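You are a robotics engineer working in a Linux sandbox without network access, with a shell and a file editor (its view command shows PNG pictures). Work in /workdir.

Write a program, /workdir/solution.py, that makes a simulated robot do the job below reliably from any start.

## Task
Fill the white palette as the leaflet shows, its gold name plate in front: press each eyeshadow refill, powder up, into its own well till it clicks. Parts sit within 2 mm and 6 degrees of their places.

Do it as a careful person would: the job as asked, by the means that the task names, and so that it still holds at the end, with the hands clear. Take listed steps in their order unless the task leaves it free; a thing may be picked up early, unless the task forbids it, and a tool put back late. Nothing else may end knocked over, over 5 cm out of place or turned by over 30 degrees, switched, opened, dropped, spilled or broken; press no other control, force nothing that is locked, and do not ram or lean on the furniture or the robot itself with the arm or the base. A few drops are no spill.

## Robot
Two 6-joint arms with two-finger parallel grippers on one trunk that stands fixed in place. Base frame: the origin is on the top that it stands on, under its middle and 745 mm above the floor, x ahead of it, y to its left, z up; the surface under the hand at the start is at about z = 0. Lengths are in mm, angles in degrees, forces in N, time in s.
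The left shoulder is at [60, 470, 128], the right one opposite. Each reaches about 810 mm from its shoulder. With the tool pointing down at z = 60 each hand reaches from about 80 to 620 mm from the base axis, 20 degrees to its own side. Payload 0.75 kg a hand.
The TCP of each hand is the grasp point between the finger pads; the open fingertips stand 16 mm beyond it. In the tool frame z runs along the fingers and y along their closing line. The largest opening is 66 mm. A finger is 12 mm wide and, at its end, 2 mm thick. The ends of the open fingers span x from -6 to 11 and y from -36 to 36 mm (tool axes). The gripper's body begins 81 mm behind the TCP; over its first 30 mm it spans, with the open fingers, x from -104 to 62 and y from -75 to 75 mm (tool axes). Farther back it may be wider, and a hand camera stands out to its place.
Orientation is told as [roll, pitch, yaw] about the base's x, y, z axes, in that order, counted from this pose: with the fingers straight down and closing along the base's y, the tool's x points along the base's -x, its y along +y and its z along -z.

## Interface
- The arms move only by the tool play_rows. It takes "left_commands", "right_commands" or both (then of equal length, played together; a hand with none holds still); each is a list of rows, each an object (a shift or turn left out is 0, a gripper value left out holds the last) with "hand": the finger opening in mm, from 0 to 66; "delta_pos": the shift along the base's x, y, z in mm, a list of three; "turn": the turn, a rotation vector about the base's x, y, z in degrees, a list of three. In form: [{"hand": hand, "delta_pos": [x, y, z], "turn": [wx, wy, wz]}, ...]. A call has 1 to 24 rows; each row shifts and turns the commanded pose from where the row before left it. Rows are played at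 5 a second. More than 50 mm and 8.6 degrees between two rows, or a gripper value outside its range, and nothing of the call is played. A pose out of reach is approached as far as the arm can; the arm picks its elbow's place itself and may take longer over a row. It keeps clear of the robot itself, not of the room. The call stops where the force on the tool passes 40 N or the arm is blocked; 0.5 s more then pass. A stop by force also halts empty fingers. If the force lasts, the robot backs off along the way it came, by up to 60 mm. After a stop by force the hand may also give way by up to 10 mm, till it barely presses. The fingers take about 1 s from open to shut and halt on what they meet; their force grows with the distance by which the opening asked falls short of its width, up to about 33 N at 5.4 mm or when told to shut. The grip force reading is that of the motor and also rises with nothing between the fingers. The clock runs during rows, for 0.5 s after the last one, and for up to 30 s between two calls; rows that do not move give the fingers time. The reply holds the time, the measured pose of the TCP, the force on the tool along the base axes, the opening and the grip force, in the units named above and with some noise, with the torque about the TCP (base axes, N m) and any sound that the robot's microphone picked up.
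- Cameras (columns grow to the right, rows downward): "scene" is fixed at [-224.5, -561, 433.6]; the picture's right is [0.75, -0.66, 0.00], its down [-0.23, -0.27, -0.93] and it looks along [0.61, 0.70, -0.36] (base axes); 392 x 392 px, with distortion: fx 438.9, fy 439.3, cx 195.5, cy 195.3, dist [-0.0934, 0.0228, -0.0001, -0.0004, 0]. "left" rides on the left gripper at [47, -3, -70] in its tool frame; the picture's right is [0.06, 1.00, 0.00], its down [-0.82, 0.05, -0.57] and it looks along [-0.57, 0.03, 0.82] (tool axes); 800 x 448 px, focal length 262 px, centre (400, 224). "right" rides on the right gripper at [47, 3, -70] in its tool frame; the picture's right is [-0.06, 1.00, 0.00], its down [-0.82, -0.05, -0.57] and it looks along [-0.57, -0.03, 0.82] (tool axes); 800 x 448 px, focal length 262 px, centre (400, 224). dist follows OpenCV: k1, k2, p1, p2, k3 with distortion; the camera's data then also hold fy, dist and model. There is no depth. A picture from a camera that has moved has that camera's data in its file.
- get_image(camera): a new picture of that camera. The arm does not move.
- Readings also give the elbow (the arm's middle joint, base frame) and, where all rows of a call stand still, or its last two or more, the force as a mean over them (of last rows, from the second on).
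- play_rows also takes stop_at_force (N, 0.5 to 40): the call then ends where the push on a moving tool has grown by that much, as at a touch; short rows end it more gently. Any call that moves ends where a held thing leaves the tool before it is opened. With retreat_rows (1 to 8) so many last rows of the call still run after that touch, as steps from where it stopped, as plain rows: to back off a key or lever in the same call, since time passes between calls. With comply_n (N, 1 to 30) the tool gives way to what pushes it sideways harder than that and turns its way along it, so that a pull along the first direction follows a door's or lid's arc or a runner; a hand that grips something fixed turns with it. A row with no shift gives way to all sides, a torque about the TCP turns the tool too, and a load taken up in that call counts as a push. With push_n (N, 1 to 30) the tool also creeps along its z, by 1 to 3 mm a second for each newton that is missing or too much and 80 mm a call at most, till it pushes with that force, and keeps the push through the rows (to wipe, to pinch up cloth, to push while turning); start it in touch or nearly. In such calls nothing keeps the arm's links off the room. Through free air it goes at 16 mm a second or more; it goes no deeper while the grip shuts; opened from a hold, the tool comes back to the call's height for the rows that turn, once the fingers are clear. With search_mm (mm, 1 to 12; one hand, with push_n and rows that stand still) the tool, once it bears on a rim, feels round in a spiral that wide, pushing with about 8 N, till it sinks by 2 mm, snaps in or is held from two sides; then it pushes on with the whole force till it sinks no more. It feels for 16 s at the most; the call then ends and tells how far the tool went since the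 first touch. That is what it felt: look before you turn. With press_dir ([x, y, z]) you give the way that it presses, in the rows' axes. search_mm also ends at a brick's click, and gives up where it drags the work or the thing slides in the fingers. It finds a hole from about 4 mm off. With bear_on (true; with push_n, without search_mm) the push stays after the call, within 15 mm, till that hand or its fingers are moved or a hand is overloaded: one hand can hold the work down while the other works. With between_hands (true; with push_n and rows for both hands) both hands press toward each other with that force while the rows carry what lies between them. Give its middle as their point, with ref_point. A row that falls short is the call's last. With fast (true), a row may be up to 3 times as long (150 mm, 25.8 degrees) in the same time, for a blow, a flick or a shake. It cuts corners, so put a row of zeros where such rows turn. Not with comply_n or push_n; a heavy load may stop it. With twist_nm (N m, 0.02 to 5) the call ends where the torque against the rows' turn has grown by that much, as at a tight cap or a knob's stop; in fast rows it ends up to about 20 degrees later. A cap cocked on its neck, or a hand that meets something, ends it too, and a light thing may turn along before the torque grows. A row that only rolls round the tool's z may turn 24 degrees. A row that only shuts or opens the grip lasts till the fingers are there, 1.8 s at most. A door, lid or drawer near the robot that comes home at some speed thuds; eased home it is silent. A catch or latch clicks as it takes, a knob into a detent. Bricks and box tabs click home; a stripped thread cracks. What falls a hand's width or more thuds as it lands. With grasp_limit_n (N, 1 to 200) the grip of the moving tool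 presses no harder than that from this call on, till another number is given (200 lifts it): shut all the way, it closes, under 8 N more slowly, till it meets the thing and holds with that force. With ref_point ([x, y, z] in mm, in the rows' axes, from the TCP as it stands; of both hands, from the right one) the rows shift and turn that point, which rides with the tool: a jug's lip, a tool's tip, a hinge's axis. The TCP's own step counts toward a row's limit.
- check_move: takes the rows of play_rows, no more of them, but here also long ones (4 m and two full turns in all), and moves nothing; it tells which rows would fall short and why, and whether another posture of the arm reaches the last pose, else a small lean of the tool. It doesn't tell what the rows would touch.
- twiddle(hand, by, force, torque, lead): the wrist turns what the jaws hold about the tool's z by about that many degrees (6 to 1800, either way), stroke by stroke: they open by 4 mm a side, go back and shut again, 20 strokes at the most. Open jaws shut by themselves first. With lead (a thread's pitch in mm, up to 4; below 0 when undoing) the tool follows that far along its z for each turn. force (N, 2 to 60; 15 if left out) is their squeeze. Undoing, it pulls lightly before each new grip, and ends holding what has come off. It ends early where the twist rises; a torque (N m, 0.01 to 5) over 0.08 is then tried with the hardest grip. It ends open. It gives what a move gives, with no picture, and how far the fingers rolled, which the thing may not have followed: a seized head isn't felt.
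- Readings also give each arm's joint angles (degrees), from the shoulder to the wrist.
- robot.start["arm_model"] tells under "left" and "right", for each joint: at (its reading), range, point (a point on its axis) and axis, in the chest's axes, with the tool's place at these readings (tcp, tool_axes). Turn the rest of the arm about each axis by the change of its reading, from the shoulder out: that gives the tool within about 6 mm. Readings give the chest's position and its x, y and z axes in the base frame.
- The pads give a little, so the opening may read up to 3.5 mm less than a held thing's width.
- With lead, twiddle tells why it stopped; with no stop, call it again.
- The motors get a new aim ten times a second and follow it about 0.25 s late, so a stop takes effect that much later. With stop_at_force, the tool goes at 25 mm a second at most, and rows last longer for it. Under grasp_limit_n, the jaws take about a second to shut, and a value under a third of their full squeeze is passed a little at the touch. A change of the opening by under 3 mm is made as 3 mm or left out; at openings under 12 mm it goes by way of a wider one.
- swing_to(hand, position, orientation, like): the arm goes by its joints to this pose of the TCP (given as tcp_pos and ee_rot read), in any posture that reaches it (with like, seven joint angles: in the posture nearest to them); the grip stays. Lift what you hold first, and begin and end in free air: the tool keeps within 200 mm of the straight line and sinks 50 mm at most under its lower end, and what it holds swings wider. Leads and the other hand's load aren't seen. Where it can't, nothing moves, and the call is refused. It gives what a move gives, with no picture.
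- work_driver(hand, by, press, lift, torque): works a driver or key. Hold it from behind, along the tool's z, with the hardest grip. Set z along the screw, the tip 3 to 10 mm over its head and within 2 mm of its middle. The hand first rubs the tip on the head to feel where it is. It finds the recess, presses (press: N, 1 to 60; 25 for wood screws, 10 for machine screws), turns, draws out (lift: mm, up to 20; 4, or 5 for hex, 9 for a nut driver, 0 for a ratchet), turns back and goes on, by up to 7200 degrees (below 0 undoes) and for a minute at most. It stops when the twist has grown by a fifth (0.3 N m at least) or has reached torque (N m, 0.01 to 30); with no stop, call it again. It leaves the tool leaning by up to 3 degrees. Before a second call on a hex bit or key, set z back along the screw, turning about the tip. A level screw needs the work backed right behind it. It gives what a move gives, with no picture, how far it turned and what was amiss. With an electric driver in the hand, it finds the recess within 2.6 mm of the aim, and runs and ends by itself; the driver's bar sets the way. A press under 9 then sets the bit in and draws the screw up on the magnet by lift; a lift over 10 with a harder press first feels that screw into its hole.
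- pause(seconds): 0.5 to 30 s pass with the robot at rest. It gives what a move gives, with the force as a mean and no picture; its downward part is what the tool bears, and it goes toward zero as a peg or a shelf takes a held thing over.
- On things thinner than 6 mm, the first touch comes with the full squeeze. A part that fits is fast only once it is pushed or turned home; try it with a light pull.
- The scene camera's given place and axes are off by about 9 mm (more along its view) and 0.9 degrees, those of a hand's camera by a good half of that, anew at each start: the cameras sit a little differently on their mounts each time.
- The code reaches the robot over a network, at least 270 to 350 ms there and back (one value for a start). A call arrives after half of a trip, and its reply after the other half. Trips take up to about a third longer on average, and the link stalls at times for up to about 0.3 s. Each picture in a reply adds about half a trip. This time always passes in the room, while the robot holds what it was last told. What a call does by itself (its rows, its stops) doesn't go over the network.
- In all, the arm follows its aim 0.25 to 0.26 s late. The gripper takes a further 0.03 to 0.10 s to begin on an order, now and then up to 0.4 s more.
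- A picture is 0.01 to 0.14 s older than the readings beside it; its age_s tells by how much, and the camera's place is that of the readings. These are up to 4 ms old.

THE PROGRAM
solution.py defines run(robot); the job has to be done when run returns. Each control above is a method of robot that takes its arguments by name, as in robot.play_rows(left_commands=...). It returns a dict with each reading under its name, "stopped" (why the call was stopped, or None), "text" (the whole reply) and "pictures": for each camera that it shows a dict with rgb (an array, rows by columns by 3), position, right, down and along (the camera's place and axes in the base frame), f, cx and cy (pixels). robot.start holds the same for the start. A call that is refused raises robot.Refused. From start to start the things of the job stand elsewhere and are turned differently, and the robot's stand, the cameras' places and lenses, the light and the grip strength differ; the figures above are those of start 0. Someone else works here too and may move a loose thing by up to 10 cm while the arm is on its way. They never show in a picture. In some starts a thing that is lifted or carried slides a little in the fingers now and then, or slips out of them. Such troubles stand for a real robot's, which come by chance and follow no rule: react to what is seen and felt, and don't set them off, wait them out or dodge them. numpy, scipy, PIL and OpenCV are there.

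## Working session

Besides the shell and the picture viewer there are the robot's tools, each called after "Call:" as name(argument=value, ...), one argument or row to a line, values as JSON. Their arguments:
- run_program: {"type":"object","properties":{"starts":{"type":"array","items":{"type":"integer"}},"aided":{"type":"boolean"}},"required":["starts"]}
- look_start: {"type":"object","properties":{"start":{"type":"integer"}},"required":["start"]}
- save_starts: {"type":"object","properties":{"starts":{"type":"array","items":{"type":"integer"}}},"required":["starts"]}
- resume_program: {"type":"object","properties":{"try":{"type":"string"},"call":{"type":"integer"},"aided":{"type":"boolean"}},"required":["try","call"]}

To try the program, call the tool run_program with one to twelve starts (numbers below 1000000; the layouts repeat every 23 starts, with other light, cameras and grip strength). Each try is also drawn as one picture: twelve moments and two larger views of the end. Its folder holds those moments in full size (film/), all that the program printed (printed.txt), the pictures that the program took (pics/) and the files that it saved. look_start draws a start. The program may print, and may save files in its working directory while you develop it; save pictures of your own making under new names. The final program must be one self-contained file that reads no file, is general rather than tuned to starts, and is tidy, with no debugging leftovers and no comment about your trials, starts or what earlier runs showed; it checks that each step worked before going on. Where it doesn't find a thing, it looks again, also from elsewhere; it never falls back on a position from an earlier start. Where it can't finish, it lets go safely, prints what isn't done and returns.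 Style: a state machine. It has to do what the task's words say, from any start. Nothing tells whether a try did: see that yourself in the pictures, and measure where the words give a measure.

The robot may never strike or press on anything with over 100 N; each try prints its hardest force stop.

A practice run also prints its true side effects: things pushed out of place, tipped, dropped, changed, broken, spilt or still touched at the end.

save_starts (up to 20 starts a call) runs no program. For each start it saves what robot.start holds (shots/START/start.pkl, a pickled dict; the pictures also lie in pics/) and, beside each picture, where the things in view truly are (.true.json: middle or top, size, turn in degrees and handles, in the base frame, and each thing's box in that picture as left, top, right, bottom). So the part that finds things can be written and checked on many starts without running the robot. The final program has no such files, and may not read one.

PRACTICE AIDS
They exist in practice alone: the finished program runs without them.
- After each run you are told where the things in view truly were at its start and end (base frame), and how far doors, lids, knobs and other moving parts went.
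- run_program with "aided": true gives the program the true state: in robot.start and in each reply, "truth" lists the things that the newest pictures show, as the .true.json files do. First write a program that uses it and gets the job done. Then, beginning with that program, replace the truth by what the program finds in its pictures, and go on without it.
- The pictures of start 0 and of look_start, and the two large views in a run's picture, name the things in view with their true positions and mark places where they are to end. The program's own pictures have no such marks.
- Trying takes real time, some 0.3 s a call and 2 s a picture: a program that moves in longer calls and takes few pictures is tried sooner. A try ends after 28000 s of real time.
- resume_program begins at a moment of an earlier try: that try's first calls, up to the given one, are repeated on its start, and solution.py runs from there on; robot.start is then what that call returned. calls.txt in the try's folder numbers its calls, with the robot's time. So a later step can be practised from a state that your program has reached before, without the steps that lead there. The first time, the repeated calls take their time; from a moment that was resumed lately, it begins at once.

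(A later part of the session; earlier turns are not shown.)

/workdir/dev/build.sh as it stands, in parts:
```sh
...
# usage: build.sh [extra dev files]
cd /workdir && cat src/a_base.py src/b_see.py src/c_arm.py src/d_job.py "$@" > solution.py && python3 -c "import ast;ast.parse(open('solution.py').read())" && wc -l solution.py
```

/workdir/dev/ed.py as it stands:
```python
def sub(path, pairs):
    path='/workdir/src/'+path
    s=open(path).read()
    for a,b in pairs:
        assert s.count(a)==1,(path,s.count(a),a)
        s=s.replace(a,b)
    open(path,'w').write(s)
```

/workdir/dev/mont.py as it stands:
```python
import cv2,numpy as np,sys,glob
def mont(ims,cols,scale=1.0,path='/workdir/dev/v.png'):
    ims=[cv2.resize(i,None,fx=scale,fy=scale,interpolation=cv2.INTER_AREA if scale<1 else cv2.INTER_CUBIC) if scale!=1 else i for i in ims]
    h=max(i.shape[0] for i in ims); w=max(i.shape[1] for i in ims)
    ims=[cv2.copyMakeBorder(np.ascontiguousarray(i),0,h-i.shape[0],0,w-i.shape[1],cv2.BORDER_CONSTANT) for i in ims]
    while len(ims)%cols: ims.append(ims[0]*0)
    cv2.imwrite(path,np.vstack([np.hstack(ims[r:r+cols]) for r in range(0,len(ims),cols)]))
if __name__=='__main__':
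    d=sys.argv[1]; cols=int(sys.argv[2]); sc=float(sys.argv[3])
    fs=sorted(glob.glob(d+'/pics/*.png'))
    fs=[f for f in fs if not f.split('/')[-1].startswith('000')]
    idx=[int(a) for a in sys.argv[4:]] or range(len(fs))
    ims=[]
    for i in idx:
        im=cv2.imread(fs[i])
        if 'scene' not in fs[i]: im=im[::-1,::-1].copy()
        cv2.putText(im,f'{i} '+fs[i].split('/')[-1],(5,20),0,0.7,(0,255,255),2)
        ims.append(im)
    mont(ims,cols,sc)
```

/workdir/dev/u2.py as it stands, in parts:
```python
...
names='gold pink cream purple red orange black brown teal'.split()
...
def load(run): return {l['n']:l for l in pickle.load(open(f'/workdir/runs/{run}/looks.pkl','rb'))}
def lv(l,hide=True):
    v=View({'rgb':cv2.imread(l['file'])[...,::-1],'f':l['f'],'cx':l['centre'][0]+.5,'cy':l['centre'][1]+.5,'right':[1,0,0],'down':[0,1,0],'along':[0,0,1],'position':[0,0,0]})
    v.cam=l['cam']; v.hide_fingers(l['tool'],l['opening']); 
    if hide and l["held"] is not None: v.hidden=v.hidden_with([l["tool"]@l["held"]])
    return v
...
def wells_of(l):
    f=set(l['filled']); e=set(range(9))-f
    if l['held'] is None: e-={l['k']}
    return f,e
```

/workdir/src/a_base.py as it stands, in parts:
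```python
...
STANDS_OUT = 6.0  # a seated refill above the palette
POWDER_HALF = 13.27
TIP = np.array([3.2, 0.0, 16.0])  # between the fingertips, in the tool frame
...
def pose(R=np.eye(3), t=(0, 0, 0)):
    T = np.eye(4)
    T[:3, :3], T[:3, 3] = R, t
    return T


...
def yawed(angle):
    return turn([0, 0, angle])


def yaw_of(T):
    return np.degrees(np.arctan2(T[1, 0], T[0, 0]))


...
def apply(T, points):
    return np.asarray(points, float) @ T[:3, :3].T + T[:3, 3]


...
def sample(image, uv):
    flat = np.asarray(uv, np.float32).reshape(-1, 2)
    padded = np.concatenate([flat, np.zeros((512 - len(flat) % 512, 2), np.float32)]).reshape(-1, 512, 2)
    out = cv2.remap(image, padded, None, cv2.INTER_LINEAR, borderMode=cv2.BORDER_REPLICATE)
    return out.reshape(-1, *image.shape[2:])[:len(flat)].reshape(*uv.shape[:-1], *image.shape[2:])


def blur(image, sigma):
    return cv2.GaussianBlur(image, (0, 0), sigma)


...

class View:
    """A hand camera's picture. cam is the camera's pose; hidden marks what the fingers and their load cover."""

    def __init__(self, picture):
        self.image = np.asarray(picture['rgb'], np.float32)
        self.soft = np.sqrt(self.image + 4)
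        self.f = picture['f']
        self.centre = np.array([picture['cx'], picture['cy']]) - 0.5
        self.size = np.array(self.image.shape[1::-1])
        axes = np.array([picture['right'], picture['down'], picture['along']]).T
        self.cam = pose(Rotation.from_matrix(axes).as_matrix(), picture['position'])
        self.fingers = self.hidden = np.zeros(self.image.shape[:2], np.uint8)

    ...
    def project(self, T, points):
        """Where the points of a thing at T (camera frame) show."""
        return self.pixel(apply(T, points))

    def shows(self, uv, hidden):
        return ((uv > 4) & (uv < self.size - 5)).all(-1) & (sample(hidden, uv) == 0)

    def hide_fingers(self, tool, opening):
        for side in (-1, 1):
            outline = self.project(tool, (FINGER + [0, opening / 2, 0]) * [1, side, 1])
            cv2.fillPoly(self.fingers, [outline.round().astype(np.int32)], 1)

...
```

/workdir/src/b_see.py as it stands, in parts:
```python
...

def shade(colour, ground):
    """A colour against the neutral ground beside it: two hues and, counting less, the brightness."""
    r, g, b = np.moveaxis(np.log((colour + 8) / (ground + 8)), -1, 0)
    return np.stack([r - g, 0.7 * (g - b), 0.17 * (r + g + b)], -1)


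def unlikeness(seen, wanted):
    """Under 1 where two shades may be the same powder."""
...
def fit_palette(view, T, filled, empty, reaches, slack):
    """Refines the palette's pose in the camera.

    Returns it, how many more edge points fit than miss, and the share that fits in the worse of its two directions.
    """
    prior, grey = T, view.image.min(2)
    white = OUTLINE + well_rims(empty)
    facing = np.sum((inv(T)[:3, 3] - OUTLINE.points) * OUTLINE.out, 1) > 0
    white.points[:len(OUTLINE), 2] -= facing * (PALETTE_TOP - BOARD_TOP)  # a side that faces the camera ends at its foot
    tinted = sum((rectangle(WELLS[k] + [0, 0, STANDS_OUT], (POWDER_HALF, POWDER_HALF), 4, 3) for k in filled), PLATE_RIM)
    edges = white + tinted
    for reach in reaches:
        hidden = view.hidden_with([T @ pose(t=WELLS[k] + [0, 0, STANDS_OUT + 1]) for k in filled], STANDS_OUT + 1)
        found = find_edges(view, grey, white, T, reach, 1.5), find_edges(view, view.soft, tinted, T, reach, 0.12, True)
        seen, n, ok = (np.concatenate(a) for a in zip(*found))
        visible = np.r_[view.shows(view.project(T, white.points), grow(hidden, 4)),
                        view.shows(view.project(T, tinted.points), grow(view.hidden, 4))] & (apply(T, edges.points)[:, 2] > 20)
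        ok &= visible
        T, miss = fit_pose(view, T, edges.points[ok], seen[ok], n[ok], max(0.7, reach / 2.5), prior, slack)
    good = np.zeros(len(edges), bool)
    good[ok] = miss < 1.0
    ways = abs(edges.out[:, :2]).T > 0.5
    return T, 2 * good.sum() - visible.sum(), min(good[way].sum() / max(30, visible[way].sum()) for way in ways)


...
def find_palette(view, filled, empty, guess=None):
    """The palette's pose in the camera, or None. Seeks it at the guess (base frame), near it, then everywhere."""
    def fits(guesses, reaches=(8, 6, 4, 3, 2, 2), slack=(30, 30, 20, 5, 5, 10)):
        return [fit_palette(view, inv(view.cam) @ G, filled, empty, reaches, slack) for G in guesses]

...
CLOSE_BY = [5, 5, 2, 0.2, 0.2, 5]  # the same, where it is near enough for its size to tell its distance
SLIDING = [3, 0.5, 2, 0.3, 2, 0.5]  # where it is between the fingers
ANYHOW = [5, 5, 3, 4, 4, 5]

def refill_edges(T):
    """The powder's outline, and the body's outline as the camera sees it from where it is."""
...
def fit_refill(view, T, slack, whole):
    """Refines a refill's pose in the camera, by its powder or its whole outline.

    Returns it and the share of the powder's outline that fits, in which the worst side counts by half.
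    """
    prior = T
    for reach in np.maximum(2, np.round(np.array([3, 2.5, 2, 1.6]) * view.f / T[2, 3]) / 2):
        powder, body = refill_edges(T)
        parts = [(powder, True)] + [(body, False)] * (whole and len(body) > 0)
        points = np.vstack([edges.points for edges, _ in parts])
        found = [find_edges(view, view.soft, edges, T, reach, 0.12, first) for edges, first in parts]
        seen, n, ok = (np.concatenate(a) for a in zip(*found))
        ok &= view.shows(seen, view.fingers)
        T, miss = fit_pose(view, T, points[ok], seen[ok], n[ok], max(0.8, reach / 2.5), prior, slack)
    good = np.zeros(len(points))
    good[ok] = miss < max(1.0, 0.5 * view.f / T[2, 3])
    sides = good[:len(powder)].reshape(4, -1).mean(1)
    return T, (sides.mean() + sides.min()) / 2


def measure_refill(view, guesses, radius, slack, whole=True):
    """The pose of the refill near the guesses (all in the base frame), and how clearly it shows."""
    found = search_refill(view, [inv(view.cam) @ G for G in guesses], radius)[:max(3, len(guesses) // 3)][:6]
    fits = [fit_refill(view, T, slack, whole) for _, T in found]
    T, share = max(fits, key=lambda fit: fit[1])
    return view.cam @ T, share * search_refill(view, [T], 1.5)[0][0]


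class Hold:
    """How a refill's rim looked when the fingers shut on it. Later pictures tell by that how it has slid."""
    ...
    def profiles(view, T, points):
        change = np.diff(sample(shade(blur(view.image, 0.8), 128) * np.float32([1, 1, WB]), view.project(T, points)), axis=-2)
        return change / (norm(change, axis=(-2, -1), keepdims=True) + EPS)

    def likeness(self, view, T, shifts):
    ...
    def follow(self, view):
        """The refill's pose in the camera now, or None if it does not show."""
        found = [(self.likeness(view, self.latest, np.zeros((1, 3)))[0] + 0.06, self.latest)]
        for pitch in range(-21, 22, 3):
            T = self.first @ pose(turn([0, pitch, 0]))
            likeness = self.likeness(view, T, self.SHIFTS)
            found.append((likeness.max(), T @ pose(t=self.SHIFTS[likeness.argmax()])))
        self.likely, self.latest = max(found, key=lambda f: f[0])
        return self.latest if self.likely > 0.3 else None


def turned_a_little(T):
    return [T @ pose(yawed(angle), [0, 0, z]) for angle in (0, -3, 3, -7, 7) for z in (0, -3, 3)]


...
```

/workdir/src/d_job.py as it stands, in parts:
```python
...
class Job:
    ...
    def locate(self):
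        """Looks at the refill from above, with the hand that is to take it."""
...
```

```bash
cd /workdir/dev; python3 - <<'EOF'
from ed import sub
sub('b_see.py',[
('''        change = np.diff(sample(shade(blur(view.image, 0.8), 128) * np.float32([1, 1, WB]), view.project(T, points)), axis=-2)
        return change / (norm(change, axis=(-2, -1), keepdims=True) + EPS)
''','''        change = np.diff(sample(view.hues, view.project(T, points)), axis=-2)
        return change / (norm(change, axis=(-2, -1), keepdims=True) + 0.01)
'''),
('''        self.likely, self.latest = max(found, key=lambda f: f[0])
        return self.latest if self.likely > 0.3 else None''','''        likeness, T = max(found, key=lambda f: f[0])
        if likeness < 0.3:
            return None
        self.latest = T
        return T'''),
('''def shade(colour, ground):
    """A colour against the neutral ground beside it: two hues and, counting less, the brightness."""
    r, g, b = np.moveaxis(np.log((colour + 8) / (ground + 8)), -1, 0)
    return np.stack([r - g, 0.7 * (g - b), 0.17 * (r + g + b)], -1)


''',''),
])
sub('a_base.py',[
('''class View:''','''def shade(colour, ground):
    """A colour against the neutral ground beside it: two hues and, counting less, the brightness."""
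    r, g, b = np.moveaxis(np.log((colour + 8) / (ground + 8)), -1, 0)
    return np.stack([r - g, 0.7 * (g - b), 0.17 * (r + g + b)], -1)


class View:'''),
('''        self.f = picture['f']
''','''        self.hues = shade(blur(self.image, 0.8), 128) * np.float32([1, 1, 0.3])  # in which shadows hardly show
        self.f = picture['f']
'''),
])
EOF
cat > t27.py <<'EOF'
from u2 import *
import u2
C=[]
for run in sys.argv[1:]:
    L=load(run); ns=sorted(L)
    for i,n in enumerate(ns):
        l=L[n]
        if l['state']=='measure' and L[ns[i-1]]['state']=='measure' and i+1<len(ns) and L[ns[i+1]]['held'] is not None:
            nx=L[ns[i+1]]; v=lv(l); vh=lv(L[ns[i-1]]); R0=l['now']@nx['held']; G=pose(yawed(yaw_of(R0)),[*R0[:2,3],22])
            vv=lv(nx); f,e=wells_of(nx); T=find_palette(vv,f,e,nx['palette'])
            if T is None: continue
            tp=nx['truth']['white refill palette']; tr=nx['truth'][names[nx['k']]+' eyeshadow refill']
            c=apply(T@inv(pose(yawed(tp['yaw']),[*tp['centre'][:2],25])),tr['centre'])   # camera frame, next look
            K=fit_refill(v,inv(l['cam'])@R0,CLOSE_BY,True)[0]; K2=Hold(v,K).follow(lv(nx,False))
            c=apply(v.cam@K@inv(K2),c)+[0,0,6.5]
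            C.append((run[-7:],n,names[l['k']],l['lean'],vh,v,G,c))
def trial(tag,prep):
    E=[]
    for run,n,name,lean,vh,v,G,c in C:
        prep(vh); prep(v)
        Rh,c0=measure_refill(vh,turned_a_little(G),7,CLOSE_BY); Ra,ca=measure_refill(v,turned_a_little(Rh),7,CLOSE_BY)
        E.append([Rh[2,3]-c[2],Ra[2,3]-c[2],norm(Rh[:2,3]-c[:2]),norm(Ra[:2,3]-c[:2]),Rh[2,3]-Ra[2,3],c0,ca])
    E=np.array(E); print(tag,'mean',E.mean(0),'sd',E.std(0)[[0,1,4]],'max',abs(E).max(0)[:5],'minclear',E[:,5:].min(0))
    print('   ',' '.join(f"{m}:{np.mean([e[0] for e,x in zip(E,C) if x[2]==m]):.1f}/{np.mean([e[1] for e,x in zip(E,C) if x[2]==m]):.1f}" for m in names))
    print('   ',[(x[0],x[1],x[2],x[3],e[:5].round(1).tolist()) for e,x in zip(E,C) if abs(e[:5]).max()>3.3],flush=True)
import os
def soft(v): v.soft=np.sqrt(v.image+4)
def hue(w,g):
    def f(v): v.soft=shade(v.image,128)*np.float32([1,1,w])*g
    return f
for t in os.environ['T'].split():
    trial(t,soft if t=='soft' else hue(*map(float,t.split(','))))
EOF
R="020_start2 020_start8 021_start10 021_start19 021_start8"; (T="soft 0.3,15 1,8" python3 t27.py $R > a.out & T="0.5,12 0.5,20" python3 t27.py $R > b.out; wait); cat a.out b.out
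```

```text
soft mean [-0.24 -0.85  1.39  0.86  0.61  0.92  0.68] sd [1.79 0.66 1.73] max [5.12 1.94 4.36 2.15 5.49] minclear [0.37 0.25]
    gold:-0.3/-0.4 pink:1.7/-0.2 cream:0.5/-0.6 purple:-0.8/-0.9 red:-0.5/-1.4 orange:-1.4/-1.4 black:-0.5/-1.3 brown:-0.7/-0.7 teal:-1.7/-1.3
    [('_start8', 42, 'pink', 0, [4.9, -0.5, 1.2, 0.4, 5.4]), ('_start8', 61, 'pink', 0, [5.0, -0.5, 4.2, 0.8, 5.5]), ('start10', 87, 'cream', 24, [3.8, -0.6, 4.4, 1.1, 4.4]), ('_start8', 46, 'pink', 0, [5.1, -0.2, 2.5, 0.7, 5.4]), ('_start8', 94, 'cream', 12, [3.6, -1.2, 1.4, 1.1, 4.8])]
0.3,15 mean [-0.89 -1.26  1.23  1.1   0.37  0.93  0.74] sd [1.18 0.88 0.91] max [5.16 3.91 4.75 5.96 3.24] minclear [0.29 0.32]
    gold:-0.4/-0.9 pink:-0.0/-0.3 cream:-0.7/-0.5 purple:-1.6/-1.7 red:-0.9/-1.9 orange:-0.6/-1.5 black:-1.3/-2.1 brown:-1.6/-1.5 teal:-1.7/-1.9
    [('_start2', 84, 'purple', 0, [-3.3, -2.2, 1.3, 1.2, -1.1]), ('_start2', 121, 'red', 24, [-0.6, -2.0, 2.2, 3.5, 1.4]), ('_start2', 175, 'black', 24, [-5.2, -3.9, 4.7, 6.0, -1.2]), ('_start2', 220, 'teal', 12, [-3.4, -2.5, 1.6, 1.7, -1.0])]
1,8 mean [-0.76 -1.16  1.18  1.01  0.39  0.81  0.63] sd [0.8  0.87 0.84] max [2.98 3.97 3.34 6.01 3.38] minclear [0.37 0.31]
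    gold:-0.2/-0.8 pink:-0.2/-0.2 cream:-1.0/-0.6 purple:-1.3/-1.2 red:-0.8/-2.2 orange:-0.6/-1.7 black:-0.7/-1.4 brown:-1.2/-1.3 teal:-1.4/-1.7
    [('_start2', 121, 'red', 24, [-0.6, -4.0, 2.1, 6.0, 3.4]), ('_start2', 145, 'orange', 12, [-1.7, -3.3, 1.8, 4.0, 1.7]), ('_start8', 61, 'pink', 0, [-1.1, -0.7, 3.3, 0.9, -0.4])]
0.5,12 mean [-0.8  -1.31  1.18  1.14  0.51  0.87  0.7 ] sd [0.93 0.93 0.93] max [3.27 4.04 3.3  6.13 3.42] minclear [0.28 0.31]
    gold:-0.2/-0.8 pink:-0.1/-0.3 cream:-0.9/-0.7 purple:-1.5/-1.7 red:-0.8/-2.3 orange:-0.6/-1.5 black:-0.7/-2.1 brown:-1.5/-1.4 teal:-1.6/-1.8
    [('_start2', 121, 'red', 24, [-0.6, -4.0, 2.2, 6.1, 3.4]), ('_start2', 175, 'black', 24, [-1.8, -3.9, 2.3, 5.9, 2.1])]
0.5,20 mean [-0.8  -1.39  1.18  1.22  0.59  1.13  0.92] sd [0.93 0.97 0.98] max [3.27 4.01 3.3  6.09 3.38] minclear [0.36 0.4 ]
    gold:-0.3/-1.2 pink:-0.1/-0.3 cream:-0.9/-0.7 purple:-1.5/-2.1 red:-0.8/-2.3 orange:-0.6/-1.5 black:-0.7/-2.1 brown:-1.5/-1.4 teal:-1.6/-1.8
    [('_start2', 121, 'red', 24, [-0.6, -4.0, 2.2, 6.1, 3.4]), ('_start2', 175, 'black', 24, [-1.8, -3.9, 2.3, 5.9, 2.1])]
```

```bash
cd /workdir/dev; python3 - <<'EOF'
s=open('t27.py').read()
s=s[:s.index('for t in os.environ')]+'''
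def mix(a,g):
    def f(v): v.soft=np.dstack([np.sqrt(v.image.mean(2)+4)*a,shade(v.image,128)[...,:2]*g]).astype(np.float32)
    return f
for t in os.environ['T'].split(): trial(t,mix(*map(float,t.split(','))))
'''
open('t28.py','w').write(s)
EOF
R="020_start2 020_start8 021_start10 021_start19 021_start8"; (T="1.7,6 1.2,6" python3 t28.py $R > a.out & T="1.7,10 1.2,9" python3 t28.py $R > b.out; wait); cat a.out b.out
```

```text
1.7,6 mean [-0.56 -0.95  1.3   0.96  0.38  0.96  0.72] sd [1.11 0.78 1.17] max [3.78 3.37 4.34 5.28 4.83] minclear [0.45 0.33]
    gold:-0.4/-0.5 pink:-0.5/-0.2 cream:0.5/-0.6 purple:-0.8/-1.1 red:-0.6/-1.4 orange:-1.2/-1.3 black:-0.5/-1.8 brown:-0.8/-0.8 teal:-1.4/-1.3
    [('_start2', 175, 'black', 24, [-1.4, -3.4, 2.1, 5.3, 2.0]), ('_start8', 61, 'pink', 0, [-0.6, -0.4, 3.5, 0.8, -0.1]), ('start10', 87, 'cream', 24, [3.8, -0.6, 4.3, 1.1, 4.4]), ('_start8', 94, 'cream', 12, [3.6, -1.3, 1.4, 1.1, 4.8])]
1.2,6 mean [-0.56 -0.97  1.27  0.97  0.41  0.83  0.63] sd [0.96 0.79 1.02] max [3.55 3.4  3.43 5.31 4.8 ] minclear [0.39 0.28]
    gold:-0.2/-0.6 pink:-0.5/-0.2 cream:0.2/-0.6 purple:-1.1/-1.1 red:-0.7/-1.5 orange:-0.7/-1.3 black:-0.5/-1.8 brown:-0.8/-0.8 teal:-1.1/-1.4
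    [('_start2', 175, 'black', 24, [-1.4, -3.4, 2.1, 5.3, 2.0]), ('_start8', 61, 'pink', 0, [-0.7, -0.5, 3.4, 0.8, -0.2]), ('_start8', 94, 'cream', 12, [3.6, -1.2, 1.4, 1.1, 4.8])]
1.7,10 mean [-0.62 -1.02  1.22  1.02  0.41  1.02  0.77] sd [0.92 0.89 1.08] max [3.53 4.05 3.41 6.07 4.78] minclear [0.46 0.35]
    gold:-0.1/-0.6 pink:-0.4/-0.2 cream:-0.3/-0.6 purple:-1.2/-1.1 red:-0.7/-2.2 orange:-0.7/-1.6 black:-0.5/-1.3 brown:-0.9/-0.8 teal:-1.2/-1.4
    [('_start2', 121, 'red', 24, [-0.5, -4.1, 2.0, 6.1, 3.6]), ('_start2', 145, 'orange', 12, [-1.7, -3.0, 1.8, 3.7, 1.2]), ('_start8', 61, 'pink', 0, [-0.8, -0.5, 3.4, 0.9, -0.3]), ('_start8', 94, 'cream', 12, [3.5, -1.2, 1.4, 1.1, 4.8])]
1.2,9 mean [-0.63 -1.05  1.19  1.01  0.42  0.9   0.69] sd [0.96 0.9  1.05] max [3.49 4.04 3.39 6.09 4.69] minclear [0.4  0.35]
    gold:-0.1/-0.6 pink:-0.3/-0.1 cream:-0.3/-0.7 purple:-1.3/-1.2 red:-0.8/-2.2 orange:-0.7/-1.6 black:-0.5/-1.3 brown:-1.1/-0.9 teal:-1.3/-1.6
    [('_start2', 121, 'red', 24, [-0.5, -4.0, 2.1, 6.1, 3.5]), ('_start2', 145, 'orange', 12, [-1.7, -3.2, 1.8, 3.9, 1.4]), ('_start8', 61, 'pink', 0, [-0.9, -0.6, 3.4, 0.9, -0.3]), ('_start8', 94, 'cream', 12, [3.5, -1.2, 1.4, 1.1, 4.7])]
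```

```bash
cd /workdir/dev; cat > t29.py <<'EOF'
exec(open('t27.py').read().split('def trial')[0])
ims=[]
for run,n,name,lean,vh,v,G,c in C:
    if n not in (121,175,145): continue
    for mode in (0,1):
        v.soft=np.sqrt(v.image+4) if mode==0 else (shade(v.image,128)*8).astype(np.float32)
        vh.soft=(shade(vh.image,128)*8).astype(np.float32)
        Rh,c0=measure_refill(vh,turned_a_little(G),7,CLOSE_BY); Ra,ca=measure_refill(v,turned_a_little(Rh),7,CLOSE_BY)
        K=inv(v.cam)@Ra; p,b=refill_edges(K); print(n,mode,Ra[:3,3]-c,fit_refill(v,K,CLOSE_BY,True)[1])
        im=v.image[...,::-1]; im=(255*(im/255)**0.6).astype(np.uint8)
        cc=v.project(K,[[0,0,-4]])[0].astype(int); x0,y0=cc[0]-65,max(0,cc[1]-55)
        im=cv2.resize(im[y0:y0+110,x0:x0+130],None,fx=4,fy=4,interpolation=cv2.INTER_CUBIC)
        for u in v.project(K,np.r_[p.points,b.points])[::2]: cv2.circle(im,tuple((((u-[x0,y0]+.5)*4-.5)*4).astype(int).tolist()),4,(0,255,0),-1,cv2.LINE_AA,2)
        ims.append(im)
mont(ims,2)
EOF
python3 t29.py 020_start2
```

```text
121 0 [-0.09  1.01 -0.66] 0.70625
121 1 [-1.09  5.91 -3.97] 0.6125
145 0 [ 2.11 -0.52 -1.7 ] 0.65625
145 1 [ 3.89 -0.87 -3.32] 0.375
175 0 [-0.07  1.3  -0.61] 0.6625
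175 1 [-0.09  1.68 -0.83] 0.6625
```

View /workdir/dev/v.png

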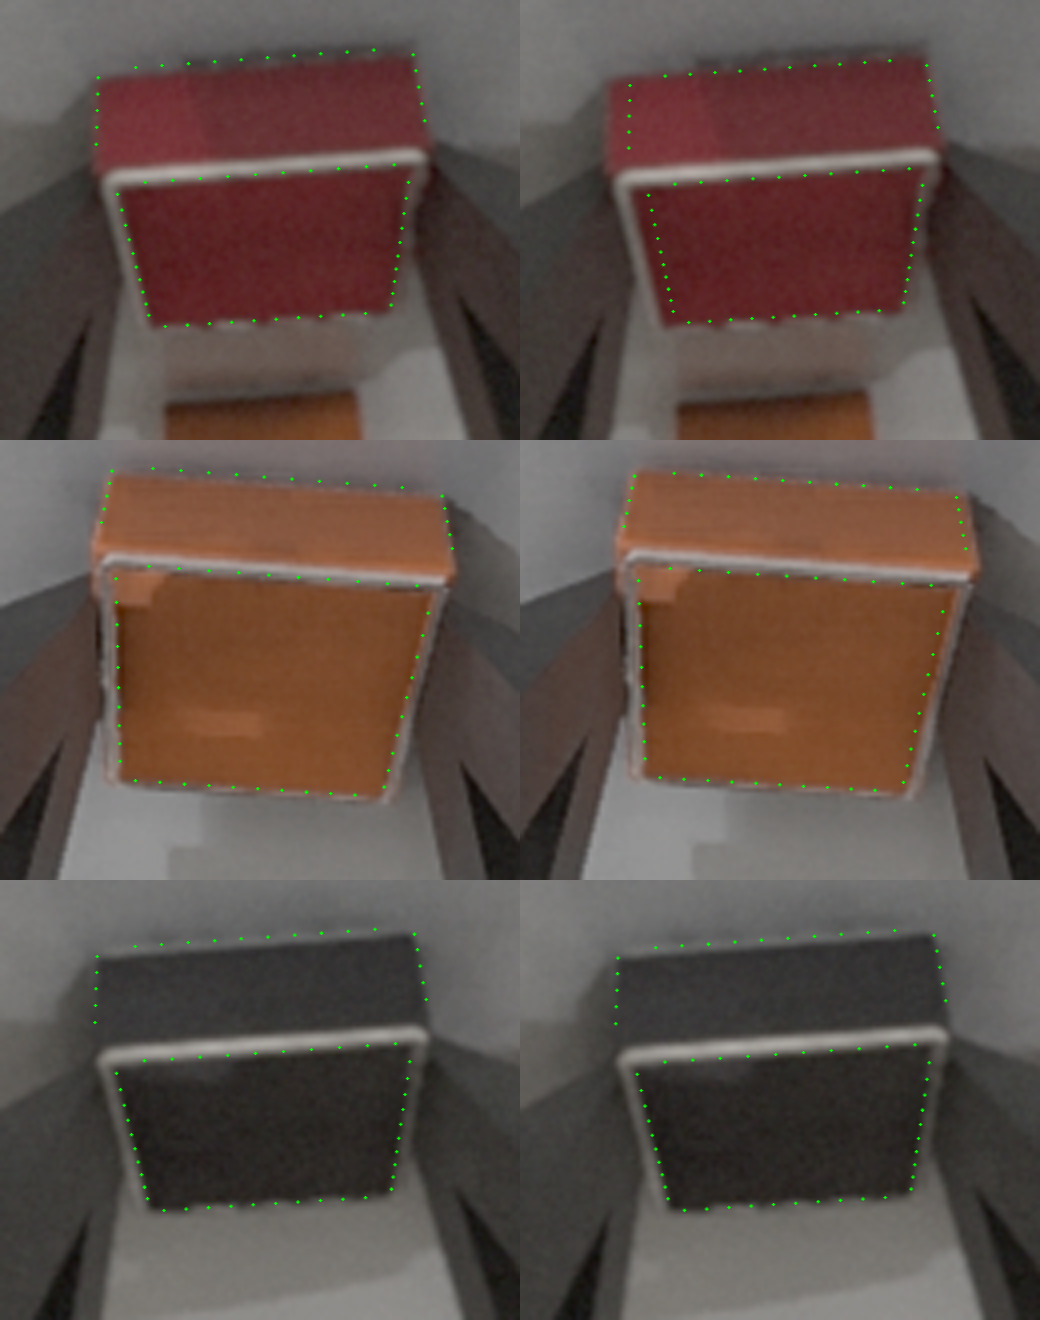

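```bash
cd /workdir/dev; python3 - <<'EOF'
from ed import sub
sub('b_see.py',[('''        ok &= view.shows(seen, view.fingers)
''','')])
EOF
R="020_start2 020_start8 021_start10 021_start19 021_start8"; (T="1,8 0.7,10" python3 t27.py $R > a.out & T="1.2,6 1.2,9" python3 t28.py $R > b.out; wait); cat a.out b.out
```

```text
1,8 mean [-0.76 -0.89  1.18  0.84  0.13  0.81  0.84] sd [0.8  0.72 0.64] max [2.98 2.1  3.34 2.62 1.63] minclear [0.37 0.32]
    gold:-0.2/-0.5 pink:-0.2/-0.1 cream:-1.0/-0.6 purple:-1.3/-1.1 red:-0.8/-1.5 orange:-0.6/-1.2 black:-0.7/-1.3 brown:-1.2/-1.1 teal:-1.4/-1.5
    [('_start8', 61, 'pink', 0, [-1.1, -0.7, 3.3, 0.9, -0.4])]
0.7,10 mean [-0.78 -1.01  1.18  0.91  0.23  0.84  0.88] sd [0.87 0.79 0.76] max [3.17 2.76 3.32 3.12 2.49] minclear [0.34 0.34]
    gold:-0.2/-0.7 pink:-0.1/-0.1 cream:-1.0/-0.6 purple:-1.4/-1.5 red:-0.8/-1.7 orange:-0.6/-1.2 black:-0.7/-1.3 brown:-1.4/-1.1 teal:-1.5/-1.6
    [('_start8', 61, 'pink', 0, [-1.2, -0.8, 3.3, 1.0, -0.4])]
1.2,6 mean [-0.56 -0.79  1.27  0.83  0.23  0.83  0.84] sd [0.96 0.66 0.98] max [3.55 2.02 3.43 2.35 4.8 ] minclear [0.39 0.3 ]
    gold:-0.2/-0.4 pink:-0.5/-0.1 cream:0.2/-0.6 purple:-1.1/-1.0 red:-0.7/-1.4 orange:-0.7/-1.2 black:-0.5/-1.1 brown:-0.8/-0.8 teal:-1.1/-1.2
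    [('_start8', 61, 'pink', 0, [-0.7, -0.5, 3.4, 0.8, -0.2]), ('_start8', 94, 'cream', 12, [3.6, -1.2, 1.4, 1.1, 4.8])]
1.2,9 mean [-0.63 -0.83  1.19  0.83  0.2   0.9   0.93] sd [0.96 0.7  0.91] max [3.49 2.11 3.39 2.52 4.69] minclear [0.4  0.38]
    gold:-0.1/-0.4 pink:-0.3/-0.0 cream:-0.3/-0.6 purple:-1.3/-1.1 red:-0.8/-1.5 orange:-0.7/-1.2 black:-0.5/-1.0 brown:-1.1/-0.9 teal:-1.3/-1.4
    [('_start8', 61, 'pink', 0, [-0.9, -0.6, 3.4, 0.9, -0.3]), ('_start8', 94, 'cream', 12, [3.5, -1.2, 1.4, 1.1, 4.7])]
```

```bash
cd /workdir/dev; python3 - <<'EOF'
from ed import sub
sub('a_base.py',[('''        self.soft = np.sqrt(self.image + 4)
        self.hues = shade(blur(self.image, 0.8), 128) * np.float32([1, 1, 0.3])  # in which shadows hardly show
''','''        self.shades = 8 * shade(self.image, 128)
'''),('POWDER_HALF = 13.27','POWDER_HALF = 13.18'),
('''        self.fingers = self.hidden = np''','''        self.hidden = np'''),('cv2.fillPoly(self.fingers,','cv2.fillPoly(self.hidden,')])
s=open('../src/b_see.py').read().replace('view.soft','view.shades'); open('../src/b_see.py','w').write(s)
sub('b_see.py',[('''        change = np.diff(sample(view.hues, view.project(T, points)), axis=-2)
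        return change / (norm(change, axis=(-2, -1), keepdims=True) + 0.01)
''','''        hues = blur(view.shades, 0.8) * np.float32([1, 1, 0.3])  # in these, shadows hardly show
        change = np.diff(sample(hues, view.project(T, points)), axis=-2)
        return change / (norm(change, axis=(-2, -1), keepdims=True) + 0.08)
''')])
EOF
cat t11.py; (python3 t6.py > t6.out 2>&1 &  python3 t11.py 020_start2 020_start8 021_start10 021_start19 021_start8 > a.out; wait);  grep -E "FALSE|missed \{" t6.out | cut -c1-200; tail -9 t6.out | cut -c1-200; tail -70 a.out | cut -c1-150
```

```text
from u2 import *
ims=[]; S=[]
for run in sys.argv[1:]:
  for n,l in load(run).items():
    if l['palette'] is None or l['state']=='measure': continue
    v=lv(l); f,e=wells_of(l); F=find_palette(v,f,e,l['palette'])
    T,sc,sh=fit_palette(v,inv(v.cam)@l['palette'] if F is None else F,f,e,(10,7,5,3,2) if F is None else (3,2),[10,10,3,1,1,5])
    t=l['truth']['white refill palette']; P=v.cam@T
    if F is not None: S.append([sc,sh,norm(P[:2,3]-t['centre'][:2]),abs(wrap(yaw_of(P)-t['yaw'])),tilt_of(P),abs(P[2,3]-25)])
    if F is None or sh<0.8:
        print(run,n,l['state'],l['k'],F is not None,sc,'%.2f'%sh)
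        if F is not None or l['state'] not in('locate','survey'): ims.append(label(palette_detail(v,T,f,e),n))
print(len(S)); print(np.percentile(S,[0,5,50,95,100],axis=0))
if ims: mont(ims[:8],2,1)
44 left False [None, np.float64(1.2)] 1.1 0.2 8 3 missed {'brown'} 0.9 []
56 right True [np.float64(-0.9), np.float64(-0.9)] 1.5 0.2 8 3 missed {'gold'} 1.0 []
64 left False [np.float64(1.9), np.float64(1.9)] 1.4 0.3 6 4 missed {'pink'} 0.9 []
gold 8 shade [ 0.27  0.61 -0.08] [0.01 0.02 0.04] clear [0.36 0.38 0.49] err [0.66 1.44 1.78] unlike 0.37 2.14
pink 7 shade [ 0.51 -0.1   0.09] [0.01 0.   0.01] clear [0.24 0.24 0.46] err [0.27 0.58 0.66] unlike 0.37 2.17
cream 11 shade [0.08 0.12 0.19] [0.01 0.01 0.04] clear [0.53 0.56 0.83] err [1.31 2.79 7.6 ] unlike 0.41 2.42
purple 10 shade [ 0.45 -0.48 -0.23] [0.01 0.01 0.04] clear [0.41 0.47 0.8 ] err [0.75 1.89 1.89] unlike 0.43 2.13
red 21 shade [ 1.08 -0.08 -0.27] [0.02 0.   0.01] clear [0.25 0.45 0.8 ] err [0.61 1.01 1.52] unlike 0.22 2.41
orange 13 shade [ 0.68  0.43 -0.13] [0.01 0.01 0.03] clear [0.23 0.25 0.39] err [0.86 1.83 2.31] unlike 0.51 1.96
black 12 shade [ 0.03 -0.01 -0.44] [0.   0.   0.01] clear [0.46 0.53 0.68] err [0.33 0.74 0.81] unlike 0.37 1.95
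brown 19 shade [ 0.35  0.15 -0.34] [0.01 0.01 0.04] clear [0.33 0.43 0.67] err [1.21 2.46 6.73] unlike 0.48 2.11
teal 8 shade [-0.82 -0.01 -0.19] [0.01 0.   0.01] clear [0.54 0.56 0.75] err [0.4  0.86 1.02] unlike 0.18 5.9
020_start2 5 survey None True 317 0.73Traceback (most recent call last):
  File "/workdir/dev/t11.py", line 12, in <module>
    if F is not None or l['state'] not in('locate','survey'): ims.append(label(palette_detail(v,T,f,e),n))
                                                                               ~~~~~~~~~~~~~~^^^^^^^^^
  File "/workdir/dev/u2.py", line 27, in palette_detail
    for e,img,least,first,h in ((white,v.image.min(2),1.5,False,hidden),(powders,v.soft,0.12,True,v.hidden)):
                                                                                 ^^^^^^
AttributeError: 'View' object has no attribute 'soft'
```

```bash
cd /workdir/dev; sed -i 's/v\.soft/v.shades/' u2.py; python3 - <<'EOF'
from ed import sub
sub('b_see.py',[('''    """Refines a refill's pose in the camera, by its powder or its whole outline.

    Returns it and the share of the powder's outline that fits, in which the worst side counts by half.
    """
''','''    """Refines a refill's pose in the camera, by its powder or its whole outline. Also tells how much of each side fits."""
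'''),
('''    sides = good[:len(powder)].reshape(4, -1).mean(1)
    return T, (sides.mean() + sides.min()) / 2
''','''    return T, good[:len(powder)].reshape(4, -1).mean(1)
'''),
('''    T, share = max(fits, key=lambda fit: fit[1])
    return view.cam @ T, share * search''','''    T, sides = max(fits, key=lambda fit: fit[1].mean() + fit[1].min())
    return view.cam @ T, sides.mean() * search'''),
('''SLIDING = [3, 0.5, 2, 0.3, 2, 0.5]  # where it is between the fingers
''',''),
])
EOF
(python3 t6.py > t6.out 2>&1 &  python3 t11.py 020_start2 020_start8 021_start10 021_start19 021_start8 > a.out; wait);  grep -E "FALSE|missed \{" t6.out | cut -c1-200; tail -9 t6.out | cut -c1-200; grep -v "locate" a.out | cut -c1-150; grep -c "locate.*False" a.out
```

```text
44 left False [None, np.float64(1.2)] 1.6 0.3 8 3 missed {'brown'} 1.2 []
gold 9 shade [ 0.27  0.61 -0.07] [0.01 0.02 0.03] clear [0.26 0.41 0.5 ] err [0.89 1.39 1.78] unlike 0.37 2.14
pink 8 shade [ 0.5  -0.1   0.09] [0.01 0.   0.01] clear [0.37 0.44 0.56] err [0.33 0.57 0.66] unlike 0.37 2.17
cream 11 shade [0.08 0.12 0.19] [0.01 0.01 0.04] clear [0.58 0.63 0.83] err [1.31 2.79 7.6 ] unlike 0.41 2.42
purple 10 shade [ 0.45 -0.48 -0.23] [0.01 0.01 0.04] clear [0.41 0.47 0.8 ] err [0.75 1.89 1.89] unlike 0.43 2.13
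red 21 shade [ 1.08 -0.08 -0.27] [0.02 0.   0.01] clear [0.37 0.51 0.8 ] err [0.61 1.01 1.52] unlike 0.22 2.41
orange 13 shade [ 0.68  0.43 -0.13] [0.01 0.01 0.03] clear [0.33 0.45 0.52] err [0.86 1.83 2.31] unlike 0.51 1.96
black 12 shade [ 0.03 -0.01 -0.44] [0.   0.   0.01] clear [0.46 0.57 0.71] err [0.33 0.74 0.81] unlike 0.37 1.95
brown 19 shade [ 0.35  0.15 -0.34] [0.01 0.01 0.04] clear [0.41 0.44 0.67] err [1.21 2.46 6.73] unlike 0.48 2.11
teal 8 shade [-0.82 -0.01 -0.19] [0.01 0.   0.01] clear [0.57 0.57 0.75] err [0.4  0.86 1.02] unlike 0.18 5.9
020_start2 5 survey None True 317 0.73
020_start2 180 carry 6 True 173 0.78
020_start2 186 press 6 True 192 0.80
020_start8 49 set_down 1 False -43 0.03
020_start8 218 survey 6 False -10 0.36
020_start8 220 survey 6 False 140 0.50
020_start8 223 survey 6 False 0 0.00
021_start10 128 press 3 True 176 0.78
021_start19 55 set_down 0 False 11 0.00
021_start19 130 press 2 True 226 0.80
021_start8 240 carry 8 False -21 0.17
286
[[ 94.     0.73   0.62   0.04   0.     0.  ]
 [133.25   0.83   2.6    0.78   0.04   0.05]
 [237.5    0.94   7.38   3.16   0.35   0.51]
 [396.75   1.    13.33   4.55   1.39   3.16]
 [555.     1.    21.25   5.11   4.78   8.73]]
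26
```

View /workdir/dev/v.png

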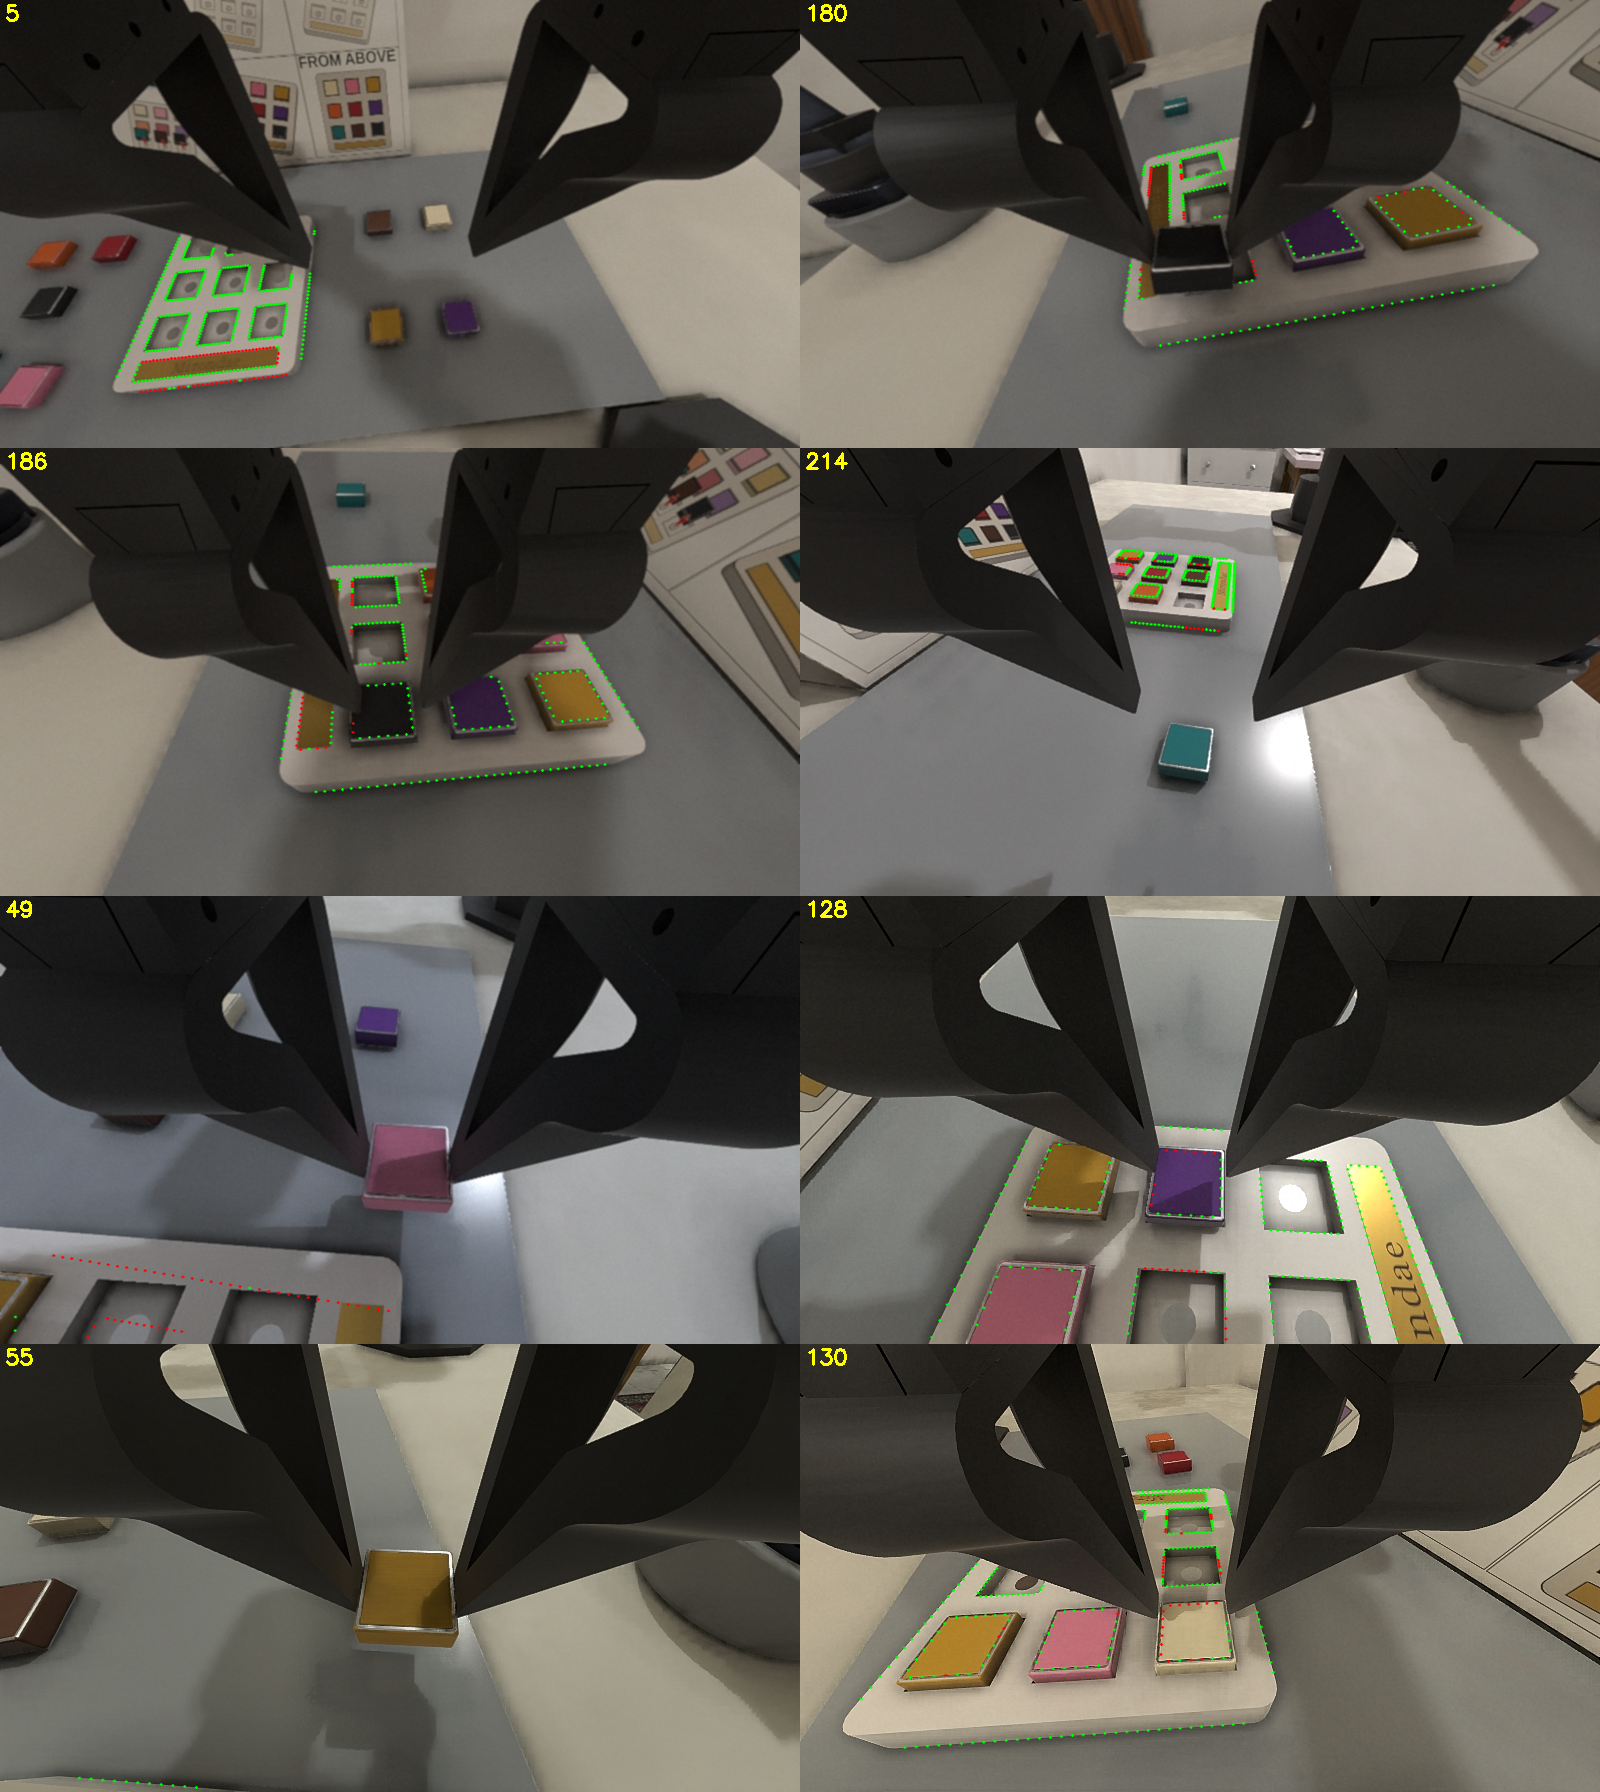

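```bash
cd /workdir; sed -n '/^\[226/,/insert teal/p' runs/021_start8/trace.txt | sed 's/np.float64//g; s/array//g' | cut -c1-190; sed -n '/^\[9 /,/take_refill gold/p' runs/021_start8/trace.txt | sed 's/np.float64//g; s/array//g' | cut -c1-250;  sed -n '/inspect/,$p' runs/021_start8/trace.txt | sed 's/np.float64//g; s/array//g' | cut -c1-100
```

```text
[226 466s] locate teal right
     plan ('left', -9, 0, 44, '')
     pal 229 (([309.8,  57.6]), (-95.6), ([-1.4, -1.1]), (2.7)) true ([320.0, 57.0, 17.0], -91.0)
     stock {'teal': (253, 293)} true ([245.0, 285.0, 16.0], -90.0, 0)
[229 474s] locate teal left
     plan ('left', -4, 0, 44, '')
     pal 231 False true ([320.0, 57.0, 17.0], -91.0)
     stock {'teal': (250, 291)} true ([245.0, 285.0, 16.0], -90.0, 0)
     plan ('left', -5, 0, 44, '')
[231 477s] take_refill teal left
[238 491s] carry teal left
     pal 240 False true ([320.0, 57.0, 17.0], -91.0)
[240 496s] seek_palette teal left
     pal 242 (([320.7,  58.6]), (-95.0), ([-2. ,  0.2]), (-0.1)) true ([320.0, 57.0, 17.0], -91.0)
[242 504s] carry teal left
     pal 244 (([321.5,  58.8]), (-95.3), ([-1.3, -1. ]), (-2.3)) true ([320.0, 57.0, 17.0], -91.0)
     hold True [-1.   0.   0.2  0.  -0.2  0. ] at [-12.6 -13.3  47.6] [-10.3  11.    0.5] z [29.5 34.8 35.3] 28.9
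     pal 246 (([321.5,  59.1]), (-95.3), ([-1.4, -0.8]), (-1.7)) true ([320.0, 57.0, 17.0], -91.0)
     hold True [-1.   0.   0.2  0.  -0.2  0. ] at [-4.1 -6.4 31.8] [-8.7  8.3 -0.2] z [14.7 19.  19.2] 28.9
[246 513s] insert teal left
[9 29s] locate gold left
     plan ('right', 87, 12, 44, '')
     pal 12 (([308. ,  52.7]), (-93.9), ([-1. , -3.7]), (-0.9)) true ([297.0, 60.0, 17.0], -90.0)
     lies gold False ([309.0, -148.0, 16.0], -91.0, 0)
     stock {'teal': (255, 290), 'red': (379, 172), 'pink': (267, 211), 'purple': (240, -170), 'brown': (369, -96), 'cream': (360, -176), 'orange': (376, 281), 'black': (313, 250)} true ([309.0, -148.0, 16.0], -91.0, 0)
[12 39s] survey gold right
     pal 14 (([305. ,  52.8]), (-93.6), ([-0.9, -3.5]), (0.1)) true ([297.0, 60.0, 17.0], -90.0)
     stock {'teal': (255, 290), 'red': (383, 205), 'pink': (263, 211), 'purple': (240, -170), 'brown': (369, -96), 'cream': (359, -176), 'orange': (376, 281), 'black': (321, 215), 'gold': (304, -156)} true ([309.0, -148.0, 16.0], -91.0, 0)
[14 45s] locate gold right
     plan ('right', 85, 12, 44, '')
     pal 16 (([310.6,  58.1]), (-93.6), ([-1.8, -3.6]), (-2.1)) true ([297.0, 60.0, 17.0], -90.0)
     stock {'teal': (255, 290), 'red': (383, 205), 'pink': (263, 211), 'purple': (244, -163), 'brown': (369, -96), 'cream': (364, -171), 'orange': (376, 281), 'black': (321, 215), 'gold': (309, -149)} true ([309.0, -148.0, 16.0], -91.0, 0)
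     plan ('right', 85, 24, 44, '')
[16 49s] take_refill gold right
[255 531s] inspect  left
     pal 257 (([323.7,  59.8]), (-95.0), ([-2.2, -0.1]), (-1.1)) true ([321.0, 56.0, 17.0], -91.0)
     lies gold False None
     lies pink True None
     lies cream True None
     lies purple True None
     lies red True None
     lies orange True None
     lies black True None
     lies brown True None
     lies teal True None
     pal 259 (([323.1,  63.1]), (-95.0), ([-2.3, -0.1]), (-0.7)) true ([321.0, 56.0, 17.0], -91.0)
     lies gold True None
[259 539s] finish  left
```

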